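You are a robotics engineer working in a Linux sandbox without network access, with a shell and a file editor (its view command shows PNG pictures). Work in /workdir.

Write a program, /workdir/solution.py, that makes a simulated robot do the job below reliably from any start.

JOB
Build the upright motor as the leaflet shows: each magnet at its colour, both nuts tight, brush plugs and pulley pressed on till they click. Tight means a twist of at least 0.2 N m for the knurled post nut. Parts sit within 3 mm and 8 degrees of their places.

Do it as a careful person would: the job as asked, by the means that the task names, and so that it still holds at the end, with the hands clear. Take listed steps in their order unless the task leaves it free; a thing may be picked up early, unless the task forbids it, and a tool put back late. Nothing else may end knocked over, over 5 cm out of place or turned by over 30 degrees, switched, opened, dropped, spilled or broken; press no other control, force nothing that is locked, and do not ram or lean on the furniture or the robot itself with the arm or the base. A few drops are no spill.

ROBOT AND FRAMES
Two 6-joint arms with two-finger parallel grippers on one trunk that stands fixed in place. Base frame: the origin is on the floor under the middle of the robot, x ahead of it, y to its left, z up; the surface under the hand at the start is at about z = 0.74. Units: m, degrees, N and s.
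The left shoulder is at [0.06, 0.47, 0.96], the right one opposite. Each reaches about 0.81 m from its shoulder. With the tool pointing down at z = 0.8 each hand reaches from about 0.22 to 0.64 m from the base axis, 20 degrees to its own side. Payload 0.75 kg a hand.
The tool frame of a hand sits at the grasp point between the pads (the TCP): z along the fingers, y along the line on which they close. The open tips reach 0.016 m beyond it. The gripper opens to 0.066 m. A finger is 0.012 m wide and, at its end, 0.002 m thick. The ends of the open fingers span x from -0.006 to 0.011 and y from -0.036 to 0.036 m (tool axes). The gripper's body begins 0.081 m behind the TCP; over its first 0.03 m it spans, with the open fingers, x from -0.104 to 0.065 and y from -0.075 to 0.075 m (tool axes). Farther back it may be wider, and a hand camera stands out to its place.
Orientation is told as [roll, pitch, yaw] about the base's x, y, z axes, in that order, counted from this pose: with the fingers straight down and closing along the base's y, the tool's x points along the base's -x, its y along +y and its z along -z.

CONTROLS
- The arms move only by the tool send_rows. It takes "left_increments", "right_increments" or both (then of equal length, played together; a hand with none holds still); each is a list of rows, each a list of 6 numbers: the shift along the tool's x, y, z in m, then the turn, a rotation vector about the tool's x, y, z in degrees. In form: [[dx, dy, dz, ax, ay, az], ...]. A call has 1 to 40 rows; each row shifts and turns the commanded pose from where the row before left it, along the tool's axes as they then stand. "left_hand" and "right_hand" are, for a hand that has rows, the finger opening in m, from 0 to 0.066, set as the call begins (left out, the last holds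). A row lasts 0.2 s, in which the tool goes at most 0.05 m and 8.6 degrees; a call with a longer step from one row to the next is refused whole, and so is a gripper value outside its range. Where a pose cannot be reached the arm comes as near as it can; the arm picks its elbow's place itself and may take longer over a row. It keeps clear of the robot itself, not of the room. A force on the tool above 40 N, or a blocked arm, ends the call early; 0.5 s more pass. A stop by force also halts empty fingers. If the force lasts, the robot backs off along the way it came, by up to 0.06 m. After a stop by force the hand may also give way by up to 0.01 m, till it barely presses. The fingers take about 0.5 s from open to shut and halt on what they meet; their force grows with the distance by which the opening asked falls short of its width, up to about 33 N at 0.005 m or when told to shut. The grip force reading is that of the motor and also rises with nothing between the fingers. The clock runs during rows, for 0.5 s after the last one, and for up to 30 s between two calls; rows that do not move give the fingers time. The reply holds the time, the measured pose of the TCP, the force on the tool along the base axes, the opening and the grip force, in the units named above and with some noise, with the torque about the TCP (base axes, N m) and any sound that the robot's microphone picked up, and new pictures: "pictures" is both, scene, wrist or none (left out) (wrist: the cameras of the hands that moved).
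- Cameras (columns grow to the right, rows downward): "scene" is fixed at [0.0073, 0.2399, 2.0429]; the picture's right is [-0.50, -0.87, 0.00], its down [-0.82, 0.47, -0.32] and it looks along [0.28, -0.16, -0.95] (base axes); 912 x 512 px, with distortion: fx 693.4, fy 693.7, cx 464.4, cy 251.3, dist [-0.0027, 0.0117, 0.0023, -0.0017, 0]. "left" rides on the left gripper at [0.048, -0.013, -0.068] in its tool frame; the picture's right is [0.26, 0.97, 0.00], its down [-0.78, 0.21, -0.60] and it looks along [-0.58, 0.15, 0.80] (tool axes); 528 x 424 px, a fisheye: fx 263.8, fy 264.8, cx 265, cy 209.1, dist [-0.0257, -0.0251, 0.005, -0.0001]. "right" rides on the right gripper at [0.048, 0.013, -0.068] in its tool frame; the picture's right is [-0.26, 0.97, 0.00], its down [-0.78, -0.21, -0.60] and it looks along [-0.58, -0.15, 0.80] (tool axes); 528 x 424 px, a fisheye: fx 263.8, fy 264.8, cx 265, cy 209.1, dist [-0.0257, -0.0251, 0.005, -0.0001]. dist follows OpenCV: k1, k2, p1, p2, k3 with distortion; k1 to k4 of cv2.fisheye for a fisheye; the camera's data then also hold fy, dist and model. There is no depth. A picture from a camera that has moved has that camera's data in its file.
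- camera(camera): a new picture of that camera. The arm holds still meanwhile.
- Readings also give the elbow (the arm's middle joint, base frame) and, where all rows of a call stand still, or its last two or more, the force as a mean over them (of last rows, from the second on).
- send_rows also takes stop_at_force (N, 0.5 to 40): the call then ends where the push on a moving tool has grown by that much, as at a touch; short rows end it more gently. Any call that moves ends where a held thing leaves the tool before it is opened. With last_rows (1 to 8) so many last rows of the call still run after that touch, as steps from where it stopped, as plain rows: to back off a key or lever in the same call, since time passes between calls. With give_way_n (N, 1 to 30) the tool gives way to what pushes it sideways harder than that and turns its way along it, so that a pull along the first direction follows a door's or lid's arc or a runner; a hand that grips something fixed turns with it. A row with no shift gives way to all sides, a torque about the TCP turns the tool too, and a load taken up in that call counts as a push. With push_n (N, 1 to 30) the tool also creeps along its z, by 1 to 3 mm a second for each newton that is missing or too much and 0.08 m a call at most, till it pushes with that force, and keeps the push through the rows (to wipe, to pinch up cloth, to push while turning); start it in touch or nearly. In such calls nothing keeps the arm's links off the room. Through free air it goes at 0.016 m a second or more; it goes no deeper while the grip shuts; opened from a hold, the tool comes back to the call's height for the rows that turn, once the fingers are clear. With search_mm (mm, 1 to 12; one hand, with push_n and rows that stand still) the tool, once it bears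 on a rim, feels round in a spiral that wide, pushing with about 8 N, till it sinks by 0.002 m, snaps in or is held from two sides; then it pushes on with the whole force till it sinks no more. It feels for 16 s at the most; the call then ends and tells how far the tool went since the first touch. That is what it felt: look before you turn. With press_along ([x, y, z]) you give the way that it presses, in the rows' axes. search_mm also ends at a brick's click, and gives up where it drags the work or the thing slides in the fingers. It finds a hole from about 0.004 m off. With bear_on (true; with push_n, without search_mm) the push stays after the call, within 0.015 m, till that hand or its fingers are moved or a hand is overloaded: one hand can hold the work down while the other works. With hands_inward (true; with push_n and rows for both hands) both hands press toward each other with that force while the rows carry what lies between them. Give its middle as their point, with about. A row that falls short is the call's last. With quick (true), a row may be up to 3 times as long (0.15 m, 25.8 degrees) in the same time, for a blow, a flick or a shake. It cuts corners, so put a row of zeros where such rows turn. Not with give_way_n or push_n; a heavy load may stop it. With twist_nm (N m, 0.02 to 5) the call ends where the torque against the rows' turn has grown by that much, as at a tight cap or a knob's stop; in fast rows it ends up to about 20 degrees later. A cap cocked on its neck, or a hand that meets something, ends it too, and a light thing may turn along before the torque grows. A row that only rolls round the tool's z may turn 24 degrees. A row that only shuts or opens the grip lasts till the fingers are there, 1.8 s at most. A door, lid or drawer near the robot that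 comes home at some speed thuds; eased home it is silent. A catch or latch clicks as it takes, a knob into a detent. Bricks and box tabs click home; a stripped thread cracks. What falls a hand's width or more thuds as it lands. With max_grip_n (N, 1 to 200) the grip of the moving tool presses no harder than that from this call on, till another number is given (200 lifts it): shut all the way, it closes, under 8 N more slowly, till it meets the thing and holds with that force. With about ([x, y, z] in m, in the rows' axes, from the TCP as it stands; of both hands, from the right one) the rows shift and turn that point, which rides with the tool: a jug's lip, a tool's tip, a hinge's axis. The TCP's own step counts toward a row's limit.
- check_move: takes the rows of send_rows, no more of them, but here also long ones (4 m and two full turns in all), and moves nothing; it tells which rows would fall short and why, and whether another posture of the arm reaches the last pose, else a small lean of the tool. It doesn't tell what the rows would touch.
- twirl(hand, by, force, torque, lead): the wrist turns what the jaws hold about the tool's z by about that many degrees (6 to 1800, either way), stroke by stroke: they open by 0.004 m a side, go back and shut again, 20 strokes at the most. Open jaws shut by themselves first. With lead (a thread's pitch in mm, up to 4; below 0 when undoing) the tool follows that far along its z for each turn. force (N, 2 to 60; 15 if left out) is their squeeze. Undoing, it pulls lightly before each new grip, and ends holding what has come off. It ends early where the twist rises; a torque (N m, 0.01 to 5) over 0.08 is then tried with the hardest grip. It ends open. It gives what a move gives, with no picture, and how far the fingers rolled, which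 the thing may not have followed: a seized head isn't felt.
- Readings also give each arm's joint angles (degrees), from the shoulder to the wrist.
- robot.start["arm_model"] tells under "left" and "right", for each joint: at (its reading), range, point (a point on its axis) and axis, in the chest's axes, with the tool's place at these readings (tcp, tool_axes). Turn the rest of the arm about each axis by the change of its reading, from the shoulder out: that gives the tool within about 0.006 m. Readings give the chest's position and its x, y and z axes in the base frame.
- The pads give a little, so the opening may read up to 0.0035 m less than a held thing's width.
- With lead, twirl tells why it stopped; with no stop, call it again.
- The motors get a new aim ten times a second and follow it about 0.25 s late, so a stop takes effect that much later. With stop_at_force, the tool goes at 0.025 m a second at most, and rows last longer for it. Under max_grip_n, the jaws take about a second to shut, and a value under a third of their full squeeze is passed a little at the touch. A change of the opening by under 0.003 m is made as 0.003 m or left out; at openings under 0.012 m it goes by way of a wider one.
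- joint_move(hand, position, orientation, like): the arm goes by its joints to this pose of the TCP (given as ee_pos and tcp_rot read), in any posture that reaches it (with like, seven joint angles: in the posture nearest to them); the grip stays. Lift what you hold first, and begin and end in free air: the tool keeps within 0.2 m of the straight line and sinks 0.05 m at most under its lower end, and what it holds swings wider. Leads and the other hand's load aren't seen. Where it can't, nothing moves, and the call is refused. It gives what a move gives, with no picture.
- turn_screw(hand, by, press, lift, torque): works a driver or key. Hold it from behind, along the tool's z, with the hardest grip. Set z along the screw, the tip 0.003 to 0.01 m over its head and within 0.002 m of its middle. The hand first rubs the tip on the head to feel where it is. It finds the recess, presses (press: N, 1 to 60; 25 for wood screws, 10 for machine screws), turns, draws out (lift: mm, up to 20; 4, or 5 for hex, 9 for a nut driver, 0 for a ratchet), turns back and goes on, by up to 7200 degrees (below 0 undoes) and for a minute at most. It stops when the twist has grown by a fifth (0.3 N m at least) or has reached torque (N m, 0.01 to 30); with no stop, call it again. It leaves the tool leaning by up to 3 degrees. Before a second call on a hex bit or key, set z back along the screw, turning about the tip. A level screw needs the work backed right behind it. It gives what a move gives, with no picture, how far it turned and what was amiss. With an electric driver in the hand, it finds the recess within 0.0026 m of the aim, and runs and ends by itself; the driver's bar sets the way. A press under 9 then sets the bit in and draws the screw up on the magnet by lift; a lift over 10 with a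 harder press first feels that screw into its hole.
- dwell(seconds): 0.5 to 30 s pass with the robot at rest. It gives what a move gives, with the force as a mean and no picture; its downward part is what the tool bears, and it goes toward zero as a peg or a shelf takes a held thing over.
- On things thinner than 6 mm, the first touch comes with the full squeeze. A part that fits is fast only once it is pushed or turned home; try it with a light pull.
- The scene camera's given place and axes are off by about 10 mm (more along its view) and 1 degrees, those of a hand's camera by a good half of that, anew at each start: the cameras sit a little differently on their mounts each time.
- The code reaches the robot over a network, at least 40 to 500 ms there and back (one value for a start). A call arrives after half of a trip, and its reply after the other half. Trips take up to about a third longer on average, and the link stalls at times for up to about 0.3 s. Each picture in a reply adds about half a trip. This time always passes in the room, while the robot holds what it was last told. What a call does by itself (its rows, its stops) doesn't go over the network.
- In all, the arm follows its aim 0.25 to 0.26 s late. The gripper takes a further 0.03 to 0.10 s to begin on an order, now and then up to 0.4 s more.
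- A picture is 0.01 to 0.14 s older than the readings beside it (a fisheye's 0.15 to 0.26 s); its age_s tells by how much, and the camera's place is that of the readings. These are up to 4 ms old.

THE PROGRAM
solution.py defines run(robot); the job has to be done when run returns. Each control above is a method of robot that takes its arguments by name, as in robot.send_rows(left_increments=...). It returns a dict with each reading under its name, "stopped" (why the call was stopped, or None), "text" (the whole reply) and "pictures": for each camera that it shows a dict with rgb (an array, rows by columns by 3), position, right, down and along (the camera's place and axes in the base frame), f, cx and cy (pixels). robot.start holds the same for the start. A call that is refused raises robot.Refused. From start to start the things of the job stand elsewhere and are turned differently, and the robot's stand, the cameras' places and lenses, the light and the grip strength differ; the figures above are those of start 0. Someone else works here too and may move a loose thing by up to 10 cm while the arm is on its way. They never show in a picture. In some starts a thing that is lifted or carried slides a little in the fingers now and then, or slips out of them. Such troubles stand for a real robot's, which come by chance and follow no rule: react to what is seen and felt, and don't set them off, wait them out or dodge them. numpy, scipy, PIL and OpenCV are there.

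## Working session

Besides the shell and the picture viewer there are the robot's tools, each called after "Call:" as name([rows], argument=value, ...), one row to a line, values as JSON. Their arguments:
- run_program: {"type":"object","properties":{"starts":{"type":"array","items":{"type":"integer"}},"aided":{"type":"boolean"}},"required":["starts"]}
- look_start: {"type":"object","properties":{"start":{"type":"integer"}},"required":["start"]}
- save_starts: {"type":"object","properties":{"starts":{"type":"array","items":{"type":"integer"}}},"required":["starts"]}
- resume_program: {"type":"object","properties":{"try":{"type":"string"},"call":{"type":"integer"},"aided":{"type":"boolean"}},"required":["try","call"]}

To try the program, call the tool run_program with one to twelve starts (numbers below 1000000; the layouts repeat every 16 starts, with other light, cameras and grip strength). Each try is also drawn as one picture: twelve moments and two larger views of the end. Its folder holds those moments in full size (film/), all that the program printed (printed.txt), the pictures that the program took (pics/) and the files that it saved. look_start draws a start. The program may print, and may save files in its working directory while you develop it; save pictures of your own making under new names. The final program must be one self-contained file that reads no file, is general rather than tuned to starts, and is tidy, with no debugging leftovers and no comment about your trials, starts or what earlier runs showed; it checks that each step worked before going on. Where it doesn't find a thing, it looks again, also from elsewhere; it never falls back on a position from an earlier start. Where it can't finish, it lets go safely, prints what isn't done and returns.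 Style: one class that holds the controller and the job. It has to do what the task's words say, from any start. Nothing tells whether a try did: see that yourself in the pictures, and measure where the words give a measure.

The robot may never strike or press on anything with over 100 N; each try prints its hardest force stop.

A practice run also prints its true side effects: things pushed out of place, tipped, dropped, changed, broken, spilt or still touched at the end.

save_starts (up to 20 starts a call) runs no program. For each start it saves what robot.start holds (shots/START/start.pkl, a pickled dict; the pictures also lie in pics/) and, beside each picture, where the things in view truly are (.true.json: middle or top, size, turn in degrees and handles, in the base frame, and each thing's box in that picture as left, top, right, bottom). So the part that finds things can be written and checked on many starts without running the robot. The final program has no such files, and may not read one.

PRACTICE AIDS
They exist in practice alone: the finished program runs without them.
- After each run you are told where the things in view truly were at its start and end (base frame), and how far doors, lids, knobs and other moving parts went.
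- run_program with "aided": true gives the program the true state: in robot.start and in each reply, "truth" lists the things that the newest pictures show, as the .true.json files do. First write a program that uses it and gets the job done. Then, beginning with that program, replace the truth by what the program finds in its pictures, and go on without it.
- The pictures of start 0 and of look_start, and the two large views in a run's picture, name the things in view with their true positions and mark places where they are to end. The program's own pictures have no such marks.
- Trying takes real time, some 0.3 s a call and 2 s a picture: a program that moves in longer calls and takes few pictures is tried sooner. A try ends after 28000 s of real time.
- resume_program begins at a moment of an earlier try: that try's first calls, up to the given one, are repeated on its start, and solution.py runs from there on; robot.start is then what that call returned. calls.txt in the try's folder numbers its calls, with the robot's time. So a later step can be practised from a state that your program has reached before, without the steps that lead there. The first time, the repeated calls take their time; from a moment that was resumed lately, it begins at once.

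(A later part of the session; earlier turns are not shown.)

```bash
cd /workdir && cat src/c_vision.py src/d_parts.py
```

```text
# ------------------------------------------------------------------ vision

CELL, MARGIN = 1.5, 48


def make_view(picture):
    """A hand camera's picture, with its pose and the (body, pose) pairs that stand in front of it."""
    smooth = cv2.GaussianBlur(picture['rgb'].astype(np.float32), (0, 0), 0.6)
    return Record(lens=picture, smooth=smooth, camera=np.eye(4), obstacles=[], maps={})


def project(view, points):
    lens, p = view.lens, apply(invert(view.camera), points)
    k, off_axis = lens['dist'], length(p[..., :2]) + 1e-12
    angle = np.minimum(np.arctan2(off_axis, p[..., 2]), 1.3)
    a = angle * angle
    scale = angle * (1 + a * (k[0] + a * (k[1] + a * (k[2] + a * k[3])))) / off_axis
    return np.stack([lens['f'] * p[..., 0] * scale + lens['cx'], lens['fy'] * p[..., 1] * scale + lens['cy']], -1)


def in_picture(view, pixels, margin=4):
    rows, columns = view.smooth.shape[:2]
    u, v = pixels[..., 0], pixels[..., 1]
    return ((u > margin) & (v > margin) & (u < columns - 1 - margin) & (v < rows - 1 - margin)
            & (np.hypot(u - view.lens['cx'], v - view.lens['cy']) < view.lens['f'] - 4 - margin))


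def in_sight(view, points, others=(), pad=0.4):
    seen = in_picture(view, project(view, points))
    for body, pose in [*view.obstacles, *others]:
        back = invert(pose)
        seen[seen] = ~hidden(body, apply(back, points[seen]), apply(back, view.camera[:3, 3]), pad)
    return seen


def colours_at(view, pixels):
    grid = pixels.reshape(len(pixels), -1, 2).astype(np.float32)
    found = cv2.remap(view.smooth, grid[..., 0], grid[..., 1], cv2.INTER_LINEAR, borderMode=cv2.BORDER_REPLICATE)
    return found.reshape(*pixels.shape[:-1], 3)


def visible_edges(view, body, pose, others=()):
    """Points on the edges in sight, their pixels, their normals in the picture and their weights."""
    eye = apply(invert(pose), view.camera[:3, 3])
    edges = outline(body, eye)
    edges = edges[~hidden(body, edges[:, :3], eye)]
    edges = edges[in_sight(view, apply(pose, edges[:, :3]), others)]
    points = apply(pose, edges[:, :3])
    pixels = project(view, points)
    along = (project(view, points + 0.05 * edges[:, 3:6] @ pose[:3, :3].T) - pixels) / 0.05
    scale = length(along) + 1e-9
    return points, pixels, along[:, ::-1] * [1, -1] / scale[:, None], edges[:, 6] * np.minimum(scale / 1.5, 1)


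def nearest_edges(view, pixels, normals, reach):
    """Distance along each normal to the best edge in the picture, and that edge's strength."""
    steps = np.arange(-reach - 1.5, reach + 1.51, 0.5)
    across = pixels[:, None] + steps[None, :, None] * normals[:, None]
    profile = sum(colours_at(view, across + k * (normals[:, ::-1] * [-1, 1])[:, None]) for k in (-1, 0, 1)) / 3
    slope, steps = length(profile[:, 4:] - profile[:, :-4]) / 2, steps[2:-2]
    middle = slope[:, 1:-1]
    peak = (middle >= slope[:, :-2]) & (middle > slope[:, 2:]) & (middle > 3)
    merit = np.where(peak, np.minimum(middle, 30) ** 0.7 * np.exp(-0.5 * (steps[1:-1] / (0.7 * reach)) ** 2), 0)
    i, k = np.arange(len(pixels)), merit.argmax(1) + 1
    a, b, c = slope[i, k - 1], slope[i, k], slope[i, k + 1]
    distance = steps[k] + np.clip(0.25 * (a - c) / np.minimum(a - 2 * b + c, -1e-6), -0.25, 0.25)
    return distance, np.where(merit.max(1) > 0, b, 0)


def edge_maps(view, blur):
    """Edge strength in eight directions, blurred by so many pixels."""
    if not view.maps:
        gx, gy = (cv2.Sobel(view.smooth, cv2.CV_32F, *order, scale=1 / 8) for order in ((1, 0), (0, 1)))
        xx, yy, xy = (gx * gx).sum(2), (gy * gy).sum(2), (gx * gy).sum(2)
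        strength = np.sqrt(xx + yy)
        strength = np.clip((strength - 1.5) / (strength + 6), 0, 1)
        view.maps[0] = [(strength * (np.maximum(((xx - yy) * c + 2 * xy * s) / (xx + yy + 1e-6), 0) ** 2 - 0.2))
                        for c, s in (polar(1, 45 * k).astype(np.float32) for k in range(8))]
    if blur not in view.maps:
        view.maps[blur] = np.stack([cv2.GaussianBlur(m, (0, 0), blur) for m in view.maps[0]])
    return view.maps[blur]


def search(views, body, poses, shifts, blur, others=(), samples=100):
    """Each of the poses under the shift that matches the pictures best, the best match first."""
    matches = []
    for pose in poses:
        total, count = np.zeros(len(shifts)), 0
        for view in views:
            found = visible_edges(view, body, pose, others)
            if len(found[0]) > 5:
                stride = -(-len(found[0]) // samples)
                points, _, normals, weights = (a[::stride] for a in found)
                way = np.round(np.arctan2(normals[:, 1], normals[:, 0]) * 8 / np.pi).astype(int) % 8
                pixels = project(view, points + shifts[:, None])
                inside = in_picture(view, pixels)
                u, v = np.moveaxis(np.where(inside[..., None], pixels + 0.5, 0).astype(int), -1, 0)
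                total += (edge_maps(view, blur)[way, v, u] * inside) @ weights * stride
                count += weights.sum() * stride
        matches.append((total.max() / (count + 5), shift(*shifts[total.argmax()]) @ pose))
    return [pose for _, pose in sorted(matches, key=lambda match: -match[0])]


def fit(views, body, pose, spread, others=(), frame=None, prior=None, reaches=(4, 3, 2, 2)):
    """Fits a body's edges to the pictures. Spread is how far it may lie from the prior, along and about the frame.

    The result tells the pose, the share of the edges that were found there, and the weight of those in sight.
    """
    prior = pose if prior is None else prior
    frame = prior if frame is None else frame
    back, stiffness = invert(frame), 1 / np.square(spread, dtype=float)
    state = to_six(back @ pose @ invert(prior) @ frame)
    result = Record(pose=pose, support=0.0, seen=0.0)
    for reach in reaches:
        rows = [np.zeros((0, 9))]
        for view in views:
            points, pixels, normals, weights = visible_edges(view, body, result.pose, others)
            if len(points):
                gain = np.stack([((project(view, points + 0.05 * axis) - pixels) * normals).sum(1) / 0.05
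                                 for axis in frame[:3, :3].T], 1)
                rows.append(np.c_[gain, np.radians(np.cross(apply(back, points) - state[:3], gain)),
                                  np.transpose(nearest_edges(view, pixels, normals, reach)), weights])
        rows = np.vstack(rows)
        if len(rows) < 6:
            return Record(pose=result.pose, support=0.0, seen=0.0)
        gain, (distance, strength, weights) = rows[:, :6], rows[:, 6:].T
        step = np.zeros(6)
        for scale in reach / np.arange(1, 5):
            trust = weights * np.minimum(strength, 16) / 16 / (1 + ((distance - gain @ step) / scale) ** 2)
            step = np.linalg.solve(gain.T @ (gain * trust[:, None]) + np.diag(stiffness),
                                   gain.T @ (trust * distance) - stiffness * state)
        state = to_six(shift(*(state[:3] + step[:3])) @ from_six([0, 0, 0, *step[3:]]) @ from_six([0, 0, 0, *state[3:]]))
        matched = (strength > 4) * np.exp(-((distance - gain @ step) / 1.1) ** 4)
        result = Record(pose=frame @ from_six(state) @ back @ prior, support=weights @ matched / weights.sum(),
                        seen=weights.sum())
    return result


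def best_fit(views, body, poses, spread, others=(), **options):
    return max((fit(views, body, pose, spread, others, **options) for pose in poses),
               key=lambda found: found.support * found.seen / (found.seen + 10))


def table_map(view, corner, size, cell, height):
    """The picture laid onto a level plane: log colours by cell, and which cells are in sight."""
    x, y = np.meshgrid(*(corner[i] + cell * np.arange(size[i]) for i in (0, 1)), indexing='ij')
    points = np.stack([x, y, np.full(x.shape, height)], -1)
    coarse = points[1::3, 1::3]
    seen = in_sight(view, coarse.reshape(-1, 3), pad=1.5).reshape(coarse.shape[:2]).astype(np.float32)
    return np.log(colours_at(view, project(view, points)) + 6), cv2.resize(seen, x.shape[::-1]) > 0.99


def edge_plan(views, corner, size, height):
    """The pictures' edges laid onto a level plane and averaged, as complex numbers with twice their direction."""
    total, count = 0, 0.3
    for view in views:
        image, seen = table_map(view, corner, size, CELL, height)
        slopes = cv2.Sobel(image, cv2.CV_32F, 0, 1, scale=1 / 8) + 1j * cv2.Sobel(image, cv2.CV_32F, 1, 0, scale=1 / 8)
        edges, eye = (slopes ** 2).sum(-1), view.camera[:3, 3] - [*corner, height]
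        squares = np.add.outer(*((CELL * np.arange(size[i]) - eye[i]) ** 2 for i in (0, 1))) + eye[2] ** 2
        weight = (seen * (250 ** 2 / squares) ** 2).astype(np.float32)
        total, count = total + weight * edges / (np.abs(edges) + 0.1 ** 2), count + weight
    return np.pad(total / count, MARGIN)


def match_on_plan(plan_at, body, pose):
    """How well a body's edges, seen from above, match the plans when it is shifted to each of their cells."""
    eye = apply(invert(pose), [0, 0, 1e4])
    edges = outline(body, eye)
    edges = edges[~hidden(body, edges[:, :3], eye)]
    ways = edges[:, 3:6] @ pose[:2, :3].T @ [1, 1j]
    level = np.flatnonzero(np.abs(ways) > 0.7)
    level, total = level[::len(level) // 60 + 1], 0
    for (x, y, z), way in zip(apply(pose, edges[level, :3]), ways[level]):
        plan, (i, j) = plan_at(2 * round(z / 2)), np.round([x / CELL, y / CELL]).astype(int) + MARGIN
        total = total - (plan[i:i - 2 * MARGIN, j:j - 2 * MARGIN] * np.complex64(way.conjugate() ** 2)).real
    return total / len(level)


def tint(view, body, pose, others=()):
    """A body's colour against the table around it, in logs; None where too little of it is in sight."""
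    skin, eye = skin_of(body), apply(invert(pose), view.camera[:3, 3])
    middle = skin.mean(0)
    points = apply(pose, skin + (middle - skin) / length(middle - skin)[:, None] * 0.9)
    points = points[in_sight(view, points, others) & ~hidden(body, skin, eye)]
    around = apply(pose, middle) * [1, 1, 0] + lattice((100, 100, 0), (10, 10, 1)) + [0, 0, apply(pose, skin)[:, 2].min()]
    around = around[in_sight(view, around, others)]
    if min(len(points), len(around)) > 12:
        return np.subtract(*(np.median(np.log(colours_at(view, project(view, p)) + 6), 0) for p in (points, around)))
    return None


def foot_pattern(yaw, cell):
    """The foot from above, in log colours against the table."""
    span = int(84 / cell)
    x, y, _ = np.moveaxis(apply(turn('z', -yaw), cell * lattice((span, span, 0), (1, 1, 1))), -1, 0)
    pattern = np.ones((len(x), 3))
    pattern[(abs(x) < 45) & (abs(y) < 65)] = 0.4, 0.63, 0.77
    pattern[np.hypot(x, y) < 25] = 0.35
    pattern[np.hypot(x + 25, y - 45) < 12] = 1.1, 0.42, 0.5
    pattern[np.hypot(x + 25, y + 45) < 12] = 0.35, 0.55, 1.3
    pattern[(abs(x + 37) < 5) & (abs(y) < 26)] = 0.95, 0.85, 0.5
    return np.log(pattern).reshape(2 * span + 1, 2 * span + 1, 3)


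def spot_foot(view, table):
    """Finds the foot anywhere on the table, in a picture whose pose may be some degrees off."""
    def hue_first(image):
        return (image - 0.7 * image.mean(-1, keepdims=True)).astype(np.float32)

    corner, cell = np.array([120.0, -450.0]), 3.0
    image, seen = table_map(view, corner, (220, 300), cell, table + PLATE_TOP)
    image[~seen] = np.median(image[seen], 0)
    guesses = []
    for yaw in range(0, 360, 10):
        pattern = hue_first(foot_pattern(yaw, cell))
        match = cv2.matchTemplate(hue_first(image), pattern, cv2.TM_CCOEFF_NORMED)
        at = np.unravel_index(match.argmax(), match.shape)
        guesses.append((match.max(), shift(*(corner + cell * np.add(at, len(pattern) // 2)), table) @ turn('z', yaw)))
    guess = max(guesses, key=lambda found: found[0])[1]
    sight = (guess[:3, 3] - view.camera[:3, 3]) / length(guess[:3, 3] - view.camera[:3, 3])
    shifts = (lattice((7, 7, 0), (1.4, 1.4, 1))[None] + np.outer(np.arange(-24, 25, 6), sight)[:, None]).reshape(-1, 3)
    poses = [guess @ from_six([0, 0, 0, *angles]) for angles in lattice((4, 4, 6), (4, 4, 3))]
    pose = search([view], FOOT, poses, shifts, 1.5, samples=70)[0]
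    return refit_foot(view, pose, 5)


def refit_foot(view, pose, doubt, others=()):
    """Fits the foot from a pose that is off by about so many mm."""
    pose = search([view], FOOT, [pose], lattice((doubt,) * 3, (doubt / 5,) * 3), 1.2, others)[0]
    return fit([view], FOOT, pose, [doubt] * 3 + [doubt / 2] * 3, others, reaches=(4, 3, 3, 2, 2))


def locate_camera(picture, nominal, opening):
    """The camera's true pose on the tool, from where the fingers appear in its picture."""
    view, body = make_view(picture), fingers(opening)
    pose = search([view], body, [invert(nominal)], lattice((18,) * 3, (1.2,) * 3), 2.0, samples=70)[0]
    found = fit([view], body, pose, [10] * 3 + [1.5] * 3, frame=np.eye(4), prior=invert(nominal), reaches=(6, 4, 3, 2, 2))
    return invert(found.pose)


# ------------------------------------------------------------------ the parts
# A part's frame has its origin under its middle and z upward as it sits in the motor.

ALL_ROUND, TWO_WAYS = range(0, 360, 15), (0, 180)
UPRIGHT = np.eye(4)


def on_side(height, middle, way=90):
    return shift(z=height) @ turn('y', way) @ shift(z=-middle)


def upside_down(height):
    return shift(z=height) @ turn('x', 180)


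def is_lying(pose):
    return abs(pose[2, 2]) < 0.7


def kind_of(body, colour, width, hold, rests, spins=ALL_ROUND, bearings=(0,), ends=(), raised=0, flips=False, sunk=0,
            proud=0, fastening=None):
    """Describes a kind of part.

    colour: in logs against the table. width, hold: the span and the point that the fingertips take; bearings, ends
    and raised: the other directions and points that they may take. rests: its poses on the table, the usual one first.
    spins, flips: the turns that change nothing. sunk: its height when it stands in the parts block.
    proud: how far it stands above its seat until it is fastened.
    """
    skin = skin_of(body)
    return Record(body=body, skin=skin, colour=colour, width=width, hold=np.array(hold, float), rests=rests, spins=spins,
                  bearings=bearings, ends=ends, raised=raised, flips=flips, sunk=sunk, proud=proud, fastening=fastening,
                  middle=(skin.min(0) + skin.max(0)) / 2)


def magnet(colour):
    return kind_of([prism(25.4, 0, 39, bore=19.8, arc=(-47.5, 47.5))], colour, 37.4, (17.2, 0, 30.5),
                   [shift(-19.5), on_side(25.4, 19.5), on_side(-13.4, 19.5, -90)], (0,), TWO_WAYS, flips=True)


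RING = kind_of([prism(29, 0, 32, bore=26.4, step=2)], (-0.46, -0.46, -0.47), 58, (0, 0, 16), [UPRIGHT, on_side(29, 16)],
               flips=True)
RED_MAGNET, BLUE_MAGNET = magnet((-0.35, -0.95, -1.0)), magnet((-0.9, -0.74, -0.37))
ARMATURE = kind_of([prism(2, 0, 12.8, edges='sides'), prism(17.8, 12.8, 41.3), prism(18, 44.1, 51.2),
                    prism(4.4, 51.2, 51.7, edges='top'), prism(2.9, 51.2, 85, edges='top sides', step=1),
                    prism(1.9, 85, 96.5, edges='sides', step=1), prism(1.05, 96.5, 98, edges='top')],
                   (-0.4, -0.55, -0.62), 36, (0, 0, 42.5), [UPRIGHT, on_side(18, 45)], sunk=9.2)
COLLAR = kind_of([prism(7.4, 0, 7.8, bore=3.55, step=1)], (0.13, 0.18, 0.29), 15, (0, 0, 1.7), [UPRIGHT, on_side(7.4, 3.9)],
                 flips=True)
BRIDGE = kind_of([prism(8, 0, 8, half=(58, 14), step=2,
                        holes=[(0, 0, 3.5), (14.5, 0, 3), (-14.5, 0, 3), (POST_Y, 0, 3.6), (-POST_Y, 0, 3.6)])],
                 (-0.36, -0.72, -0.77), 28, (0, 0, 1.7), [UPRIGHT], TWO_WAYS, ends=(45, -45))
NUT = kind_of([prism(6, 0, 3.2, edges=''), prism(12.1, 3.2, 13, bore=3.15, step=1)], (0.1, 0.11, 0), 24.2, (0, 0, 3.8),
              [UPRIGHT, on_side(12.1, 8), upside_down(13)], proud=5.5, fastening='screw')
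PLUG = kind_of([prism(1.3, 0, 2, edges='bottom', step=1), prism(2.55, 2, 17.2, edges='sides', step=1),
                prism(6.4, 17.2, 30.3, step=1), prism(3.15, 30.3, 31, edges='top', step=1)],
               (-0.87, -0.88, -0.87), 13, (0, 0, 20), [on_side(6.4, 15.5), upside_down(31)], raised=5, sunk=5.3, proud=1.3,
               fastening='press')
PULLEY = kind_of([prism(14.1, 0.4, 2.4, edges='bottom sides', step=1.2), prism(11, 2.4, 9.6, edges=''),
                  prism(14.1, 9.6, 11.3, edges='bottom sides', step=1.2), prism(13.5, 11.3, 12, bore=2.7, edges='top', step=1.2)],
                 (0.14, 0.04, -0.6), 28, (0, 0, 1.7), [UPRIGHT, on_side(14.1, 6)], flips=True, proud=1, fastening='press')
BLOCK = kind_of([prism(0, 0, 22, half=(25, 62), step=3, holes=[(0, 33, 5.5), (0, -13.5, 3.2), (0, -46, 3.2)])],
                (0.01, -0.1, -0.28), 50, (0, 0, 11), [UPRIGHT], (0,))

FINGERTIP = np.array([3.3, 0, 16])
KEY_TOP, BRIDGE_TOP, SHOULDER, SHAFT_TOP = 22.6, 83.0, 99.5, 112.5

# The leaflet's steps: name, kind, seat on the foot, and the mouths on the way down as height, play and the part
# that they belong to, if not to the foot.
STEPS = (
    ('ring', RING, shift(z=13.8), [(KEY_TOP, 1.3, None)]),
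    ('red magnet', RED_MAGNET, shift(z=16.4) @ turn('z', 90), [(45.8, 1.5, 'ring'), (KEY_TOP, 1.0, None)]),
    ('blue magnet', BLUE_MAGNET, shift(z=16.4) @ turn('z', -90), [(45.8, 1.5, 'ring'), (KEY_TOP, 1.0, None)]),
    ('armature', ARMATURE, shift(z=14.5), [(42.4, 2.0, None), (23, 0.9, None)]),
    ('collar', COLLAR, shift(z=66.3), [(SHAFT_TOP, 2.0, 'armature'), (SHOULDER, 0.9, 'armature')]),
    ('bridge', BRIDGE, shift(z=75) @ turn('z', 90),
     [(SHAFT_TOP, 2.0, 'armature'), (SHOULDER, 1.5, None), (STUD_TOP, 0.9, None)]),
    ('left nut', NUT, shift(0, POST_Y, BRIDGE_TOP), [(STUD_TOP, 0.9, None)]),
    ('right nut', NUT, shift(0, -POST_Y, BRIDGE_TOP), [(STUD_TOP, 0.9, None)]),
    ('left plug', PLUG, shift(0, 14.5, 66.4), [(BRIDGE_TOP, 0.8, 'bridge')]),
    ('right plug', PLUG, shift(0, -14.5, 66.4), [(BRIDGE_TOP, 0.8, 'bridge')]),
    ('pulley', PULLEY, shift(z=SHOULDER), [(SHAFT_TOP, 1.0, 'armature')]))


def turns_freely(kind, pose):
    return kind.spins is ALL_ROUND and not is_lying(pose)


def lines_up(kind, seat, pose, lenience=1.0):
    """Whether a pose lies straight over a seat."""
    off = to_six(invert(seat) @ pose)
    spin = 0 if kind.spins is ALL_ROUND else off[5]
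    return length(off[:2]) < 2.6 * lenience and np.hypot(length(off[3:5]), spin) < 7 * lenience


def grips_on(kind, toppled):
    """Tool poses in the part's frame, each with whether it is exact enough to put the part in.

    A lying part is taken with the fingertips past its widest line.
    """
    hold = kind.hold + [0, 0, kind.raised * toppled]
    leans = [side * lean for side in (1, -1) for lean in (35, 40, 45, 50, *range(60, 141, 10))] if toppled else range(-40, 41, 5)
    for lean, bearing, along, skew in product(leans, kind.bearings, (0, *kind.ends),
                                              (0,) if kind.spins is ALL_ROUND else (0, 10, -10)):
        depth = 2.2 + 2.8 * np.sin(np.radians(lean)) ** 8 if toppled else 0
        yield (shift(*hold) @ shift(along) @ turn('z', bearing) @ turn('x', skew) @ turn('y', -lean) @ POINTING_DOWN
               @ shift(*[0, 0, depth] - FINGERTIP)), not (along or skew)


def equivalents(kind, poses, skews=(0,)):
    """For each of the poses, all those that look the same and can be gripped as well."""
    lying = is_lying(poses[0])
    spins = np.add.outer(TWO_WAYS, skews).ravel() if lying and kind.spins is ALL_ROUND else kind.spins
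    flips = [UPRIGHT, upside_down(2 * kind.middle[2])] if lying and kind.flips else [UPRIGHT]
    return np.array(poses)[:, None] @ np.array([turn('z', spin) @ flip for spin in spins for flip in flips])


def clearance(body, pose, cloud):
    """About how far a body of convex solids stays from a cloud of points."""
    local = apply(invert(pose), cloud[length(cloud - pose[:3, 3]) < 200])
    return min((local @ solid.planes[:, :3].T + solid.planes[:, 3]).max(1).min(initial=50) for solid in body)


def fit_resting(views, kind, poses, others):
    """Fits a part that rests on the table, starting from each of the poses."""
    frame = shift(*apply(poses[0], kind.middle))
    spread = [2, 2, 0.3, 0.02, 0.02, 0.01 if turns_freely(kind, poses[0]) else 4]
    return best_fit(views, kind.body, poses, spread, others, frame=frame)


def likely_places(plan_at, free, kind, rest):
    """The poses of a resting part, from the plans' corner, at which its edges match best."""
    yaws = (0,) if turns_freely(kind, rest) else range(0, 180 if kind.spins is TWO_WAYS else 360, 6)
    scores, ways = np.zeros(free.shape, np.float32), np.zeros(free.shape)
    for yaw in yaws:
        score = match_on_plan(plan_at, kind.body, turn('z', yaw) @ rest) * free
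        ways[score > scores], scores = yaw, np.maximum(scores, score)
    for _ in range(5):
        i, j = np.unravel_index(scores.argmax(), scores.shape)
        cv2.circle(scores, (int(j), int(i)), 8, 0, -1)
        yield shift(CELL * i, CELL * j) @ turn('z', ways[i, j]) @ rest


def examine(views, kind, pose, others):
    """Fits a resting part in the views that show it best, and rates it by its edges and its colour."""
    def clearness(view):
        return in_sight(view, apply(pose, kind.skin[::5]), others).mean() ** 2 / length(view.camera[:3, 3] - pose[:3, 3])

    views = sorted(views, key=clearness)[-4:]
    found = fit_resting(views, kind, [pose], others)
    tints = [colour for colour in (tint(view, kind.body, found.pose, others) for view in views) if colour is not None]
    off = np.median(tints, 0) - kind.colour if tints else np.full(3, 9.0)
    found.merit = found.support * found.seen / (found.seen + 8) - (length(off - off.mean()) ** 2 + off.mean() ** 2 / 2)
    return found
```

```bash
cd /workdir && cat src/e_control.py
```

```text
# ------------------------------------------------------------------ the controller and the job

HANDS = {'left': 1, 'right': -1}
WIDE_OPEN = 66.0
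DECK_FRONT, DECK_TOP = 173.0, 866.0
JOINT_OFFSET_SPREAD = np.array([2.0, 1, 1, 3, 2, 3])
JOINT_STIFFNESS = np.array([43, 265, 227, 78, 37, 10.4])  # N m a radian
JOINT_READINESS = np.array([0.12, 0.08, 1, 1, 1, 1])  # waist and shoulder hardly follow small steps
SET_DOWN_COST = 5.0
NUT_OPENING, TIGHT = 36.0, 0.3


def cheapest_chain(start, table, seat):
    """Stances (station, carry, place) from the start to the seat, with up to two stops on the table between."""
    relay = table.costs.min(2)
    remaining, onward = [seat.costs.min((1, 2))], []
    for _ in range(2):
        onward.append(relay + remaining[-1][:, None])
        remaining.append((relay + onward[-1].min(0)).min(1) + SET_DOWN_COST)
    totals = start.costs.min((1, 2)) + np.array(remaining)
    if totals.min() == np.inf:
        return None
    stops, carry = np.unravel_index(totals.argmin(), totals.shape)
    chain = [(start, carry, 0)]
    for costs in onward[:stops][::-1]:
        place = (relay[carry] + costs.min(0)).argmin()
        chain += [(table, carry, place), (table, costs[:, place].argmin(), place)]
        carry = chain[-1][1]
    return chain + [(seat, carry, 0)]


class MotorBuilder:
    """Drives both arms and puts the motor together. A step that goes wrong raises a RuntimeError."""

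    def __init__(self, robot):
        self.robot, self.reply = robot, robot.start
        self.table, self.foot, self.area = 740.0, None, None
        self.oriented, self.surveys, self.sightings = False, 0, []
        self.clicked = False
        self.parts = {name: Record(name=name, kind=kind, seat=seat, mouths=mouths, pose=None, last_seen=None, fitted=False)
                      for name, kind, seat, mouths in (*STEPS, ('parts block', BLOCK, None, None))}
        self.arms = {}
        chest = shift(*np.multiply(robot.start['chest position'], 1000))
        for hand in HANDS:
            shoulder = apply(chest, np.multiply(robot.start['arm_model'][hand]['point'][1], 1000))
            self.arms[hand] = Record(shoulder=shoulder, offsets=np.zeros(6), command=self.reading(hand),
                                     mount=self.camera_mount(hand), held=None, parked=False)

    # ---------------------------------------------------------- readings

    def reading(self, hand):
        pose = shift(*np.multiply(self.reply[hand + '_ee_pos'], 1000))
        pose[:3, :3] = Rotation.from_euler('xyz', self.reply[hand + '_tcp_rot'], degrees=True).as_matrix()
        return pose @ POINTING_DOWN

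    def angles(self, hand):
        """The joint angles as the motors read them."""
        return joints(self.arms[hand].shoulder, self.reading(hand))

    def aims(self, hand):
        """The joint angles as they are commanded."""
        return joints(self.arms[hand].shoulder, self.arms[hand].command)

    def tool(self, hand):
        """Where the tool truly is."""
        arm = self.arms[hand]
        return forward(arm.shoulder, self.angles(hand) + arm.offsets)

    def carried(self, hand):
        """The true pose of what the hand holds."""
        return self.tool(hand) @ invert(self.arms[hand].held.grip)

    def opening(self, hand):
        return 1000 * self.reply[hand + '_gripper_width']

    def camera_mount(self, hand):
        """The camera's true pose on the tool."""
        picture = self.reply['pictures'][hand]
        camera = shift(*np.multiply(picture['position'], 1000))
        camera[:3, :3] = Rotation.from_matrix(np.transpose([picture[k] for k in ('right', 'down', 'along')])).as_matrix()
        return locate_camera(picture, invert(self.reading(hand)) @ camera, self.opening(hand))

    def look(self, hand):
        self.send(hand, [], pictures='wrist')
        view = make_view(self.reply['pictures'][hand])
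        view.hand, view.angles, view.jaws = hand, self.angles(hand), fingers(self.opening(hand))
        return self.situate(view)

    def situate(self, view):
        """Sets where a picture was taken from, by what is now known of the arm."""
        arm = self.arms[view.hand]
        tool = forward(arm.shoulder, view.angles + arm.offsets)
        view.camera, view.obstacles = tool @ arm.mount, [(view.jaws, tool)]
        return view

    # ---------------------------------------------------------- motion

    def play(self, hand, rows, end, opening=None, **options):
        """Plays rows that lead the command to the pose end. Tells why the robot stopped them, if it did."""
        arm = self.arms[hand]
        options[hand + '_increments'] = (np.array(rows, float) / [1000, 1000, 1000, 1, 1, 1]).tolist()
        if opening is not None:
            options[hand + '_hand'] = float(np.clip(opening, 0, WIDE_OPEN)) / 1000
        try:
            self.reply = self.robot.send_rows(**options)
        except self.robot.Refused as refusal:
            raise RuntimeError(f'a move was refused: {refusal}') from refusal
        stopped = self.reply['stopped']
        arm.command, arm.parked = self.reading(hand) if stopped else end, False
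        self.clicked |= any(sound in str(self.reply.get('heard')) for sound in ('snap', 'click'))
        self.debug('stopped', None, None, None, stopped) if stopped else None
        self.debug('heard', None, None, None, self.reply['heard']) if self.reply.get('heard') else None
        self.debug('reach', None, None, None, [l for l in self.reply['text'].split('\n') if 'reach' in l]) if 'out of reach' in self.reply['text'] else None
        if arm.held and self.opening(hand) < arm.held.kind.width - 5:
            part, arm.held = arm.held, None
            self.lose(part, self.tool(hand), 'is not between the fingers any more')
        return stopped

    def send(self, hand, path, rest=1, may_stop=False, **options):
        """Plays a path of joint angles, given as the motors are to read them. Tells whether it ran to its end."""
        arm = self.arms[hand]
        waypoints, commands = [arm.command, *(forward(arm.shoulder, q) for q in path)], []
        for a, b in zip(waypoints, waypoints[1:]):
            step = to_six(invert(a) @ b)
            count = int(max(length(step[:3]) / 45, length(step[3:]) / 8)) + 1
            commands += [blend(a, b, (i + 1) / count) for i in range(count)]
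        commands += waypoints[-1:] * rest
        for first in range(0, len(commands), 40):
            rows, reached = [], arm.command
            for command in commands[first:first + 40]:
                step = to_six(invert(reached) @ command)
                rows.append(np.r_[step[:3].round(1), step[3:].round(2)])  # as the robot rounds them
                reached = reached @ from_six(rows[-1])
            stopped = self.play(hand, rows, reached, **options)
            if stopped and not may_stop:
                raise RuntimeError(f'the {hand} arm was {stopped}')
            if stopped:
                return False
        return True

    def roll(self, hand, angle, step, wait=0, **options):
        """Turns the wrist alone, after waiting some rows for the fingers. Tells why it was stopped, if it was."""
        q, count = self.aims(hand), int(abs(angle) / step) + 1
        each = round(angle / count, 2)
        stopped = self.play(hand, [[0] * 6] * wait + [[0, 0, 0, 0, 0, each]] * count,
                            self.arms[hand].command @ turn('z', each * count), **options)
        if stopped:
            self.send(hand, [np.r_[q[:5], self.angles(hand)[5]]], rest=0, may_stop=True)
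        return stopped

    def squeeze(self, hand, opening, **options):
        self.send(hand, [], rest=4, opening=opening, **options)

    def reachable(self, hand, tool, reach=590):
        """The pose, drawn toward the shoulder as far as is needed to reach it."""
        wrist = apply(tool, [0, 0, -WRIST_TO_TCP]) - self.arms[hand].shoulder
        spare = min(np.sqrt(reach ** 2 - wrist[2] ** 2) / length(wrist[:2]) - 1, 0)
        return shift(*(spare * wrist[:2])) @ tool

    def aloft(self, hand, tool):
        """The pose, raised until the hand and what it holds pass over everything on the table."""
        points = skin_of(fingers(WIDE_OPEN) + HOUSING)
        held = self.arms[hand].held
        if held:
            points = np.vstack([points, apply(invert(held.grip), held.kind.skin)])
        return self.reachable(hand, shift(z=max(self.table + 132 - apply(tool, points)[:, 2].min(), 0)) @ tool)

    def travel(self, hand, goal, opening=None, rest=1):
        """Goes up, across and down to a true pose. The fingers take a new opening only when they are up."""
        arm = self.arms[hand]

        def upright_way(tool):
            heights = np.arange(0, self.aloft(hand, tool)[2, 3] - tool[2, 3], 14)
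            return [joints(arm.shoulder, self.reachable(hand, shift(z=z) @ tool, 594)) - arm.offsets for z in heights]

        start = self.tool(hand)
        ends = [joints(arm.shoulder, self.aloft(hand, tool)) for tool in (start, goal)]
        count = int(np.abs(ends[1] - ends[0]) @ [1 / 3, 1 / 5, 1 / 5, 1 / 9, 1 / 9, 1 / 9]) + 2
        across = [joints(arm.shoulder, self.aloft(hand, forward(arm.shoulder, q))) - arm.offsets
                  for q in np.linspace(*ends, count)]
        up = upright_way(start)[1:] + across[:1]
        if opening is not None and len(up) > 1:
            self.send(hand, up, rest=0)
            up = []
        self.send(hand, up + across + upright_way(goal)[::-1], rest=rest, opening=opening)

    def park(self, hand):
        side = HANDS[hand]
        if not self.arms[hand].parked:
            self.travel(hand, shift(300, side * 420, self.table + 260) @ turn('z', -side * 12) @ POINTING_DOWN, rest=0)
            self.arms[hand].parked = True

    def make_way_for(self, hand):
        for other in HANDS:
            if other != hand:
                self.park(other)

    def nearer_hand(self, pose):
        return min(HANDS, key=lambda hand: length(pose[:2, 3] - self.arms[hand].shoulder[:2]))

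    def look_at(self, hand, place, distance, bearing=0, slant=25, roll=0):
        """Takes a picture from the shoulder's side that has a place on the table in its clear part."""
        arm, target = self.arms[hand], np.array([max(place[0], 240), place[1], self.table])
        facing = turn('z', heading(target - arm.shoulder) + HANDS[hand] * bearing)
        for lean in range(slant - 20, 50, 3):
            tool = facing @ turn('y', -lean) @ turn('z', roll) @ POINTING_DOWN
            sight = apply(tool @ turn('y', -20), [0, 0, distance])
            tool[:3, 3] = target - sight - apply(tool, arm.mount[:3, 3])
            tool[:3, 3] += sight / sight[2] * max(self.table + 155 - tool[2, 3], 0)
            if length(apply(tool, [0, 0, -WRIST_TO_TCP]) - arm.shoulder) < 575:
                break
        self.make_way_for(hand)
        self.travel(hand, tool, WIDE_OPEN)
        return self.look(hand)

    # ---------------------------------------------------------- fine motion

    def glide(self, hand, goal, pace=8.0, **options):
        """Moves straight to a true pose, taking the joints' present lag along."""
        shoulder, start = self.arms[hand].shoulder, self.tool(hand)
        lag = self.aims(hand) - joints(shoulder, start)
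        way = to_six(invert(start) @ goal)
        count = int(max(length(way[:3]) / pace, length(way[3:]) / 5)) + 1
        shares = np.linspace(0, 1, count + 1)[1:]
        self.send(hand, [joints(shoulder, blend(start, goal, share)) + lag for share in shares], **options)

    def lift(self, hand, height):
        self.glide(hand, self.reachable(hand, shift(z=height) @ self.tool(hand), 596), pace=5)

    def settle(self, hand, goal, tolerance=1.2, tries=5, point=FINGERTIP):
        """Corrects the arm in free air until a point on the tool is where it lies in a true pose."""
        arm = self.arms[hand]
        for _ in range(tries):
            off = to_six(invert(goal @ shift(*point)) @ self.tool(hand) @ shift(*point))
            if length(off[:3]) < tolerance and length(off[3:5]) < 1 and abs(off[5]) < tolerance / 2:
                return
            if length(off[:3]) < 4 and length(off[3:5]) < 1:
                self.bounce(hand, self.steer(hand, self.aims(hand), point, -0.7 * goal[:3, :3] @ off[:3], -0.7 * off[5]))
            else:
                self.bounce(hand, self.aims(hand) + 0.8 * (joints(arm.shoulder, goal) - arm.offsets - self.angles(hand)))
        self.debug('unsettled', None, None, None, to_six(invert(goal @ shift(*point)) @ self.tool(hand) @ shift(*point)))

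    def steer(self, hand, q, point, way, spin=0.0):
        """Joint angles that move a point on the tool a short way and spin the tool, by the joints that follow best."""
        shoulder = self.arms[hand].shoulder
        at = forward(shoulder, q) @ shift(*point)
        rates = np.transpose([to_six(invert(at) @ forward(shoulder, q + 0.01 * unit) @ shift(*point)) for unit in np.eye(6)])
        wanted = np.r_[way @ at[:3, :3] * 4 / max(length(way), 4), spin]
        return q + JOINT_READINESS * np.linalg.lstsq(100 * rates[[0, 1, 2, 5]] * JOINT_READINESS, wanted, rcond=None)[0]

    def bounce(self, hand, q, height=22.0):
        """Comes down onto the joint angles from above, which takes up the play and repeats better than a small step."""
        shoulder = self.arms[hand].shoulder
        up = joints(shoulder, self.reachable(hand, shift(z=height) @ forward(shoulder, q), 600)) - q
        self.send(hand, [q + share * up for share in (1, 1, 1, 0.7, 0.45, 0.3, 0.15, 0)], give_way_n=30)

    def loaded(self, hand, q, point, force):
        """Joint aims that make the arm, stopped at the angles q, press down with a force at a point on the tool."""
        shoulder = self.arms[hand].shoulder
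        levers = [apply(forward(shoulder, q + 0.01 * unit) - forward(shoulder, q), point)[2] for unit in np.eye(6)]
        return q - np.degrees(force * np.array(levers) / np.radians(10) / JOINT_STIFFNESS)

    # ---------------------------------------------------------- planning

    def strain(self, hand, tools):
        """How awkward tool poses are for an arm; infinite where it cannot work."""
        shoulder = self.arms[hand].shoulder
        q, reach = joints(shoulder, tools), length(tools[..., :3, 3] - WRIST_TO_TCP * tools[..., :3, 2] - shoulder)
        cost = ((np.maximum(reach - 550, 0) / 25) ** 2 + (np.maximum(40 - q[..., 4], 0) / 15) ** 2
                + (q[..., 3] / 100) ** 2 + (q[..., 5] / 130) ** 2 + 7.5 * (1 + tools[..., 2, 2]) + 30 * tools[..., 2, 1] ** 2)
        lowest = (tools[..., 2, :3] @ HOUSING_CORNERS.T).min(-1) + tools[..., 2, 3]
        works = ((reach < 592) & (reach > 250) & (q[..., 4] > 18) & (q[..., 4] < 118) & (np.abs(q[..., 3]) < 130)
                 & (np.abs(q[..., 5]) < 165) & (lowest > self.table + 10))
        return np.where(works, cost, np.inf)

    def scenery(self, without=None):
        """The bodies that stand on the table, with their poses."""
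        return [(FOOT, self.foot)] + [(part.kind.body, part.pose) for part in self.parts.values()
                                      if part is not without and part.pose is not None]

    def cloud(self, without):
        return np.vstack([apply(pose, skin_of(body)) for body, pose in self.scenery(without)])

    def crowding(self, hand, tool, opening, cloud):
        """The cost of having the hand so near to the robot's own body and to other things."""
        arm, jaws = self.arms[hand], fingers(opening)
        points = apply(forward(arm.shoulder, joints(arm.shoulder, tool) - arm.offsets), skin_of(jaws + HOUSING))
        if ((points[:, 0] < DECK_FRONT) & (points[:, 2] < DECK_TOP)).any():
            return np.inf
        room = min(clearance(jaws, tool, cloud), clearance(HOUSING, tool, cloud) - 4)
        return np.inf if room < 1.2 else (max(7 - room, 0) / 2.5) ** 2

    def free_opening(self, hand, tool, part):
        """How wide the fingers can open round a part without coming near anything else."""
        cloud = self.cloud(part)
        openings = [min(part.kind.width + spare, WIDE_OPEN) for spare in (26, 20, 15, 11, 8, 5)]
        return min(openings, key=lambda opening: min(self.crowding(hand, tool, opening, cloud), 20 + opening)
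                   - opening * (0.125 - abs(tool[2, 1])))

    def free_places(self, part, rest):
        """The part's poses in this rest on bare table, within the area that the parts came from."""
        radius = length(apply(rest, part.kind.skin)[:, :2]).max()
        spots = self.foot[:2, 3] + lattice((300, 300), (30, 30))
        spots = spots[self.area.find_simplex(spots) >= 0]
        spots = spots[KDTree(self.cloud(part)[:, :2]).query(spots)[0] > radius + 25]
        yaws = (0,) if turns_freely(part.kind, rest) else range(0, 360, 20)
        return [shift(*spot, self.table) @ turn('z', yaw) @ rest for spot in spots for yaw in yaws]

    def route(self, part, rest):
        """The next carry of a part: to its seat, or to a place on the table, in this rest, from which it gets there.

        The chain of stances is chosen by strain; crowding, which takes longer to reckon, is added for those chosen.
        """
        kind, cloud = part.kind, self.cloud(part)
        carries = [(hand, *grip) for hand in HANDS for grip in grips_on(kind, tilt(part.pose) > 45)]

        def station(poses, rise, spare):
            costs = [np.maximum(*(self.strain(hand, shift(z=z) @ poses @ grip) for z in (0, rise))) for hand, grip, _ in carries]
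            return Record(poses=poses, costs=np.array(costs), opening=kind.width + spare, checked=set())

        places = self.free_places(part, rest)
        start = station(equivalents(kind, [part.pose], range(-32, 33, 8)), 40, 8)
        table = station(equivalents(kind, places), 40, 10) if places else start
        seat = station(equivalents(kind, [shift(z=3) @ self.foot @ part.seat]), part.mouths[0][0] - part.seat[2, 3] + 11, 5)
        seat.costs[[not exact for _, _, exact in carries]] = np.inf
        settled = False
        while not settled:
            chain, settled = cheapest_chain(start, table, seat), True
            if not chain:
                return None
            for stop, carry, place in chain:
                stance = carry, place, stop.costs[carry, place].argmin()
                if stance not in stop.checked:
                    hand, grip, _ = carries[carry]
                    stop.costs[stance] += self.crowding(hand, stop.poses[stance[1:]] @ grip, stop.opening, cloud)
                    stop.checked.add(stance)
                    settled = False
        begin, end = (stop.poses[place, stop.costs[carry, place].argmin()] for stop, carry, place in chain[:2])
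        hand, grip, _ = carries[chain[0][1]]
        self.debug('route', None, None, None, (part.name, [(carries[c][0][0], round(float(stop.costs[c, p].min()), 1)) for stop, c, p in chain], tilt(begin @ grip @ POINTING_DOWN), tilt(end @ grip @ POINTING_DOWN)))
        return Record(hand=hand, grip=grip, start=begin, end=end,
                      seat=invert(self.foot) @ shift(z=-3) @ end if chain[1][0] is seat else None)

    def plan_carry(self, part):
        """Plans for a part. Where that cannot be taken, a loose one of the same kind takes its turn."""
        twins = [other for other in self.parts.values()
                 if other.kind is part.kind and other is not part and other.pose is not None and not other.fitted]
        for twin in (part, *twins):
            part.pose, twin.pose = twin.pose, part.pose
            for rest in sorted(part.kind.rests, key=lambda pose: length(pose[2, :3] - part.pose[2, :3])):
                plan = self.route(part, rest)
                if plan:
                    return plan
        raise RuntimeError(f'no arm can take the {part.name} to its place')

    def stance_over(self, part, point, opening):
        """The hand and tool pose that most easily bring the fingertips to a true point on a fitted part."""
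        cloud, best = self.cloud(part), (np.inf, None, None)
        options = [(hand, shift(*point) @ turn('z', bearing) @ turn('y', -lean) @ POINTING_DOWN @ shift(*-FINGERTIP))
                   for hand in HANDS for bearing in range(0, 360, 15) for lean in range(0, 31, 5)]
        for cost, hand, tool in sorted(((self.strain(*option), *option) for option in options), key=lambda row: row[0]):
            if cost < best[0]:
                best = min(best, (cost + self.crowding(hand, tool, opening, cloud), hand, tool), key=lambda row: row[0])
        if best[1] is None:
            raise RuntimeError(f'no arm can reach the {part.name} on the motor')
        return best[1:]
```

```bash
cd /workdir && cat src/f_seeing.py
```

```text
    # ---------------------------------------------------------- finding things

    def debug(self, *a): pass

    def note_sighting(self, view, pose):
        """Adds a view of the foot, then solves for the foot's place and for both arms' joint offsets."""
        self.sightings.append((view.hand, view.angles, invert(view.camera) @ pose))

        def unpack(x):
            return shift(*x[:3]) @ turn('z', x[3]), {'left': x[4:10], 'right': x[10:]}

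        def errors(x):
            foot, offsets = unpack(x)
            found = [(x[2] - 740) / 3, x[4:10] / JOINT_OFFSET_SPREAD, x[10:] / JOINT_OFFSET_SPREAD]
            for hand, q, seen in self.sightings:
                arm = self.arms[hand]
                error = to_six(invert(foot) @ forward(arm.shoulder, q + offsets[hand]) @ arm.mount @ seen)
                found.append(error / [0.5, 0.5, 0.5, 0.25, 0.25, 0.2])
            return np.hstack(found)

        start = np.r_[pose[:3, 3], heading(pose[:2, 0]), self.arms['left'].offsets, self.arms['right'].offsets]
        foot, offsets = unpack(least_squares(errors, start, loss='soft_l1', f_scale=2).x)
        self.move_motor(foot)
        self.table = foot[2, 3]
        for hand in HANDS:
            self.arms[hand].offsets = offsets[hand]

    def move_motor(self, foot):
        for part in self.parts.values():
            if part.fitted:
                part.pose = foot @ invert(self.foot) @ part.pose
        self.foot = foot

    def find_foot(self, hand):
        middle = np.array([430, 0]) if self.foot is None else self.foot[:2, 3]
        for offset in ((0, 0), (0, 130), (0, -130), (-100, 0), (100, 0)):
            view = self.look_at(hand, middle + offset, 290)
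            found = spot_foot(view, self.table)
            self.debug('spot', None, FOOT, found, hand)
            if found.support > 0.6 and found.seen > 100:
                self.note_sighting(view, found.pose)
                return view
        raise RuntimeError('the motor foot is nowhere to be seen')

    def survey(self, hand):
        """Pictures of this arm's side of the table. Those that show the foot tell how far the joints lie from their readings."""
        round_foot = [((0, 0), 235, 0, 35, 50), ((0, 0), 235, 0, 35, -50), ((0, 0), 240, -20, 45, 0), ((0, 0), 240, 20, 25, 0)]
        veer = (0, 25, -25)[self.surveys % 3]
        round_table = [((x, HANDS[hand] * y), 250, 0, 17 + x // 20, veer)
                       for x, y in ((140, 60), (-140, 30), (-150, 130), (-140, 230), (0, 230), (140, 220))]
        views = [self.find_foot(hand)]
        for offset, *stance in round_foot + round_table:
            views.append(self.look_at(hand, self.foot[:2, 3] + offset, *stance))
            found = refit_foot(views[-1], self.foot, 8, self.scenery()[1:])
            self.debug('calibrate', None, FOOT, found, to_six(invert(self.foot) @ found.pose))
            if found.support > 0.7 and found.seen > 100:
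                self.note_sighting(views[-1], found.pose)
        if sum(sighting[0] == hand for sighting in self.sightings) < 5:
            raise RuntimeError('the motor foot is not seen in one place from all sides')
        return views

    def get_bearings(self):
        """Calibrates both arms and finds all loose parts."""
        loose = [part for part in self.parts.values() if not part.fitted]
        for part in loose:
            part.pose = part.last_seen = None
        self.oriented, self.sightings = False, []
        views = self.survey('right') + self.survey('left')
        self.spot_parts([self.situate(view) for view in views], loose, self.foot[:2, 3] + [15, 15], (230, 315))
        self.oriented, self.surveys = True, self.surveys + 1
        if self.area is None:
            places = [pose[:2, 3] for _, pose in self.scenery()]
            self.area = Delaunay(np.vstack([places, self.foot[:2, 3] + lattice((100, 150), (100, 150))]))

    def spot_parts(self, views, parts, middle, span):
        """Finds loose parts within a span round a place: the large ones first, and each in its usual rest first."""
        corner, size = middle - span, (2 * np.array(span) / CELL).astype(int)
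        plan_at = cache(lambda height: edge_plan(views, corner, size, self.table + height))
        for usual, part in product((True, False), sorted(parts, key=lambda part: -len(part.kind.skin))):
            kind, others = part.kind, self.scenery()
            rests = kind.rests[:1] + [shift(z=kind.sunk)] * bool(kind.sunk) if usual else kind.rests[1:]
            if part.pose is not None or not rests:
                continue
            free = np.ones(size, np.float32)
            for body, pose in others:
                if body is not BLOCK.body:
                    cells = ((apply(pose, skin_of(body))[:, :2] - corner) / CELL).astype(np.int32)
                    cv2.fillConvexPoly(free, cv2.convexHull(cells[:, ::-1].copy()), 0)
            found = max((examine(views, kind, shift(*corner, self.table) @ pose, others)
                         for rest in rests for pose in likely_places(plan_at, free, kind, rest)), key=lambda rated: rated.merit)
            self.debug('spotted', None, None, found, (part.name, found.merit, apply(invert(self.foot) @ found.pose, kind.middle), tilt(found.pose)))
            if found.merit > 0.48:
                part.pose = found.pose

    def lose(self, part, near, how):
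        part.pose, part.last_seen, part.fitted = None, near, False
        raise RuntimeError(f'the {part.name} {how}')

    def find(self, part):
        """Makes sure that the foot and this part are known, and looks for what has gone astray."""
        for lost in self.parts.values():
            if self.oriented and lost.last_seen is not None:
                hand, near, lost.last_seen = self.nearer_hand(lost.last_seen), lost.last_seen[:2, 3], None
                views = [self.look_at(hand, near + offset, 225, slant=20)
                         for offset in ((50, 60), (50, -60), (-60, -60), (-60, 60))]
                self.spot_parts(views, [lost], near, (150, 150))
        if part.pose is None or not self.oriented:
            self.get_bearings()
        if part.pose is None:
            raise RuntimeError(f'the {part.name} is nowhere to be seen')

    # ---------------------------------------------------------- measuring from near by

    def refit_loose(self, part, view, doubt):
        """Fits a loose part that lies within so many mm of where it was last seen."""
        others, middle = self.scenery(part), shift(*apply(part.pose, part.kind.middle))
        yaws = (0,) if turns_freely(part.kind, part.pose) else range(-9, 10, 3)
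        poses = [middle @ turn('z', yaw) @ invert(middle) @ part.pose for yaw in yaws]
        poses = search([view], part.kind.body, poses, lattice((doubt, doubt, 0), (doubt / 10, doubt / 10, 1)), 1.2, others)
        return fit_resting([view], part.kind, poses[:3], others)

    def confirm(self, part, view, doubt):
        found = self.refit_loose(part, view, doubt)
        self.debug('rest', view, part.kind.body, found, (part.name, to_six(invert(part.pose) @ found.pose)))
        if found.support < 0.55:
            self.lose(part, part.pose, 'is not where it was')
        found.pose[2, 3] = part.pose[2, 3]
        part.pose = found.pose

    def confirm_neighbours(self, part, view):
        """Checks that the loose things in plain sight round a part have not been moved."""
        for other in self.parts.values():
            if other is not part and other.pose is not None and not other.fitted:
                skin = apply(other.pose, other.kind.skin)
                if length(skin.mean(0) - view.camera[:3, 3]) < 260 and in_sight(view, skin, self.scenery(other)).mean() > 0.8:
                    found = self.refit_loose(other, view, 6)
                    self.debug('neighbour', None, None, found, other.name)
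                    if found.support < 0.35:
                        self.lose(other, other.pose, 'is not where it was')

    def refit_held(self, hand, view):
        """Measures how the part sits between the fingers.

        The picture tells little of its distance, so that is kept unless the part has slid up or down.
        """
        arm, tool = self.arms[hand], self.tool(hand)
        part, sight = arm.held, FINGERTIP - arm.mount[:3, 3]
        body, expected, others = part.kind.body, self.carried(hand), self.scenery()
        pivot = tool @ shift(*FINGERTIP) @ turn('y', heading(sight[::-2]))
        poses = [pivot @ turn('y', angle) @ invert(pivot) @ expected for angle in range(-15, 16, 3)]
        poses = search([view], body, poses, lattice((5, 2, 8), (0.5, 0.5, 1)) @ pivot[:3, :3].T, 1.0, others)
        found = best_fit([view], body, [expected, *poses[:4]], [1.5, 0.5, 1.5, 1.5, 3, 2], others, frame=pivot)
        moved, up = (invert(pivot) @ found.pose @ invert(expected) @ pivot)[:3, 3], pivot[2, :3]
        trust = up / np.square([0.4, 2, 1.2])
        slide = trust @ moved / (trust @ up)
        found = fit([view], body, found.pose, [1.5, 0.5, 0.2, 1.5, 3, 2], others, frame=pivot,
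                    prior=shift(z=slide if abs(slide) > 2.2 else 0) @ expected)
        self.debug('held', view, body, found, (to_six(invert(pivot) @ found.pose @ invert(expected) @ pivot), 'loose', moved, 'slide', slide))
        if found.support > 0.5:
            part.grip = invert(found.pose) @ tool
        view.obstacles.append((body, self.carried(hand)))
        return found.support > 0.5

    def refit_motor(self, view):
        """Measures the foot anew, and takes the fitted parts along with it."""
        others = self.scenery()[1:]
        level = shift(*self.foot[:2, 3], self.table) @ turn('z', heading(self.foot[:2, 0]))
        for doubt, yaws in ((4, (0,)), (24, range(-15, 16, 3))):
            shifts = lattice((doubt, doubt, 0), (doubt / 16, doubt / 16, 1))
            pose = search([view], FOOT, [level @ turn('z', yaw) for yaw in yaws], shifts, 1.2, others)[0]
            found = fit([view], FOOT, pose, [2, 2, 0.3, 0.05, 0.05, 1], others)
            self.debug('foot', view if found.support < 0.7 else None, FOOT, found, to_six(invert(self.foot) @ found.pose))
            if found.seen < 50:
                return
            if found.support > 0.6:
                self.move_motor(found.pose)
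                return
        if found.support < 0.45 and found.seen > 100:
            self.oriented = False
            raise RuntimeError('the motor foot is not where it was')

    def refit_host(self, part, view):
        """Measures how a fitted part lies within its play."""
        seat, others = self.foot @ part.seat, self.scenery(part)
        play, lean = (0.2, 3) if part.kind is ARMATURE else (1, 0)
        poses = [seat @ from_six([0, 0, 0, *angles]) for angles in lattice((lean, lean, 0), (1, 1, 1))]
        poses = search([view], part.kind.body, poses, lattice((2 * play, 2 * play, 0), (0.4, 0.4, 1)), 1.0, others)
        spread = [play, play, 0.3, lean + 0.05, lean + 0.05, 1 if part.kind is BRIDGE else 0.01]
        found = best_fit([view], part.kind.body, [part.pose, *poses[:3]], spread, others, prior=seat)
        self.debug('host', view, part.kind.body, found, (part.name, to_six(invert(seat) @ found.pose)))
        if found.support > 0.6 and found.seen > 40:
            part.pose = found.pose

    def gap_under(self, part, view):
        """Measures how far above its seat a part stands in the motor; infinite if it is not seen there."""
        self.refit_motor(view)
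        seat, others = self.foot @ part.seat, self.scenery(part)
        poses = [search([view], part.kind.body, [shift(z=z) @ seat], lattice((2, 2, 1), (0.5, 0.5, 1)), 1.0, others)[0]
                 for z in (0, 3, 6, 9)]
        spread = [0.4, 0.4, 3, 2, 2, 0.01 if part.kind.spins is ALL_ROUND else 4]
        found = best_fit([view], part.kind.body, poses, spread, others, prior=seat)
        self.debug('placed', view, part.kind.body, found, to_six(invert(seat) @ found.pose))
        if found.support < 0.55 or found.seen < 20 or not lines_up(part.kind, seat, found.pose):
            return np.inf
        part.pose = found.pose
        return found.pose[2, 3] - seat[2, 3]

    def check_seated(self, hand, part, proud):
        """Checks from where the hand is, and if need be from elsewhere, that a part is down on its seat."""
        gap = self.gap_under(part, self.look(hand))
        for bearing in (-15, 20):
            if gap > proud + 2.6:
                gap = min(gap, self.gap_under(part, self.look_at(hand, self.foot[:2, 3], 215, bearing, 40)))
        if gap == np.inf:
            self.lose(part, self.foot, 'is not on its seat')
        if gap > proud + 2.6:
            part.fitted = False
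            raise RuntimeError(f'the {part.name} stands {gap:.0f} mm above its seat')
```

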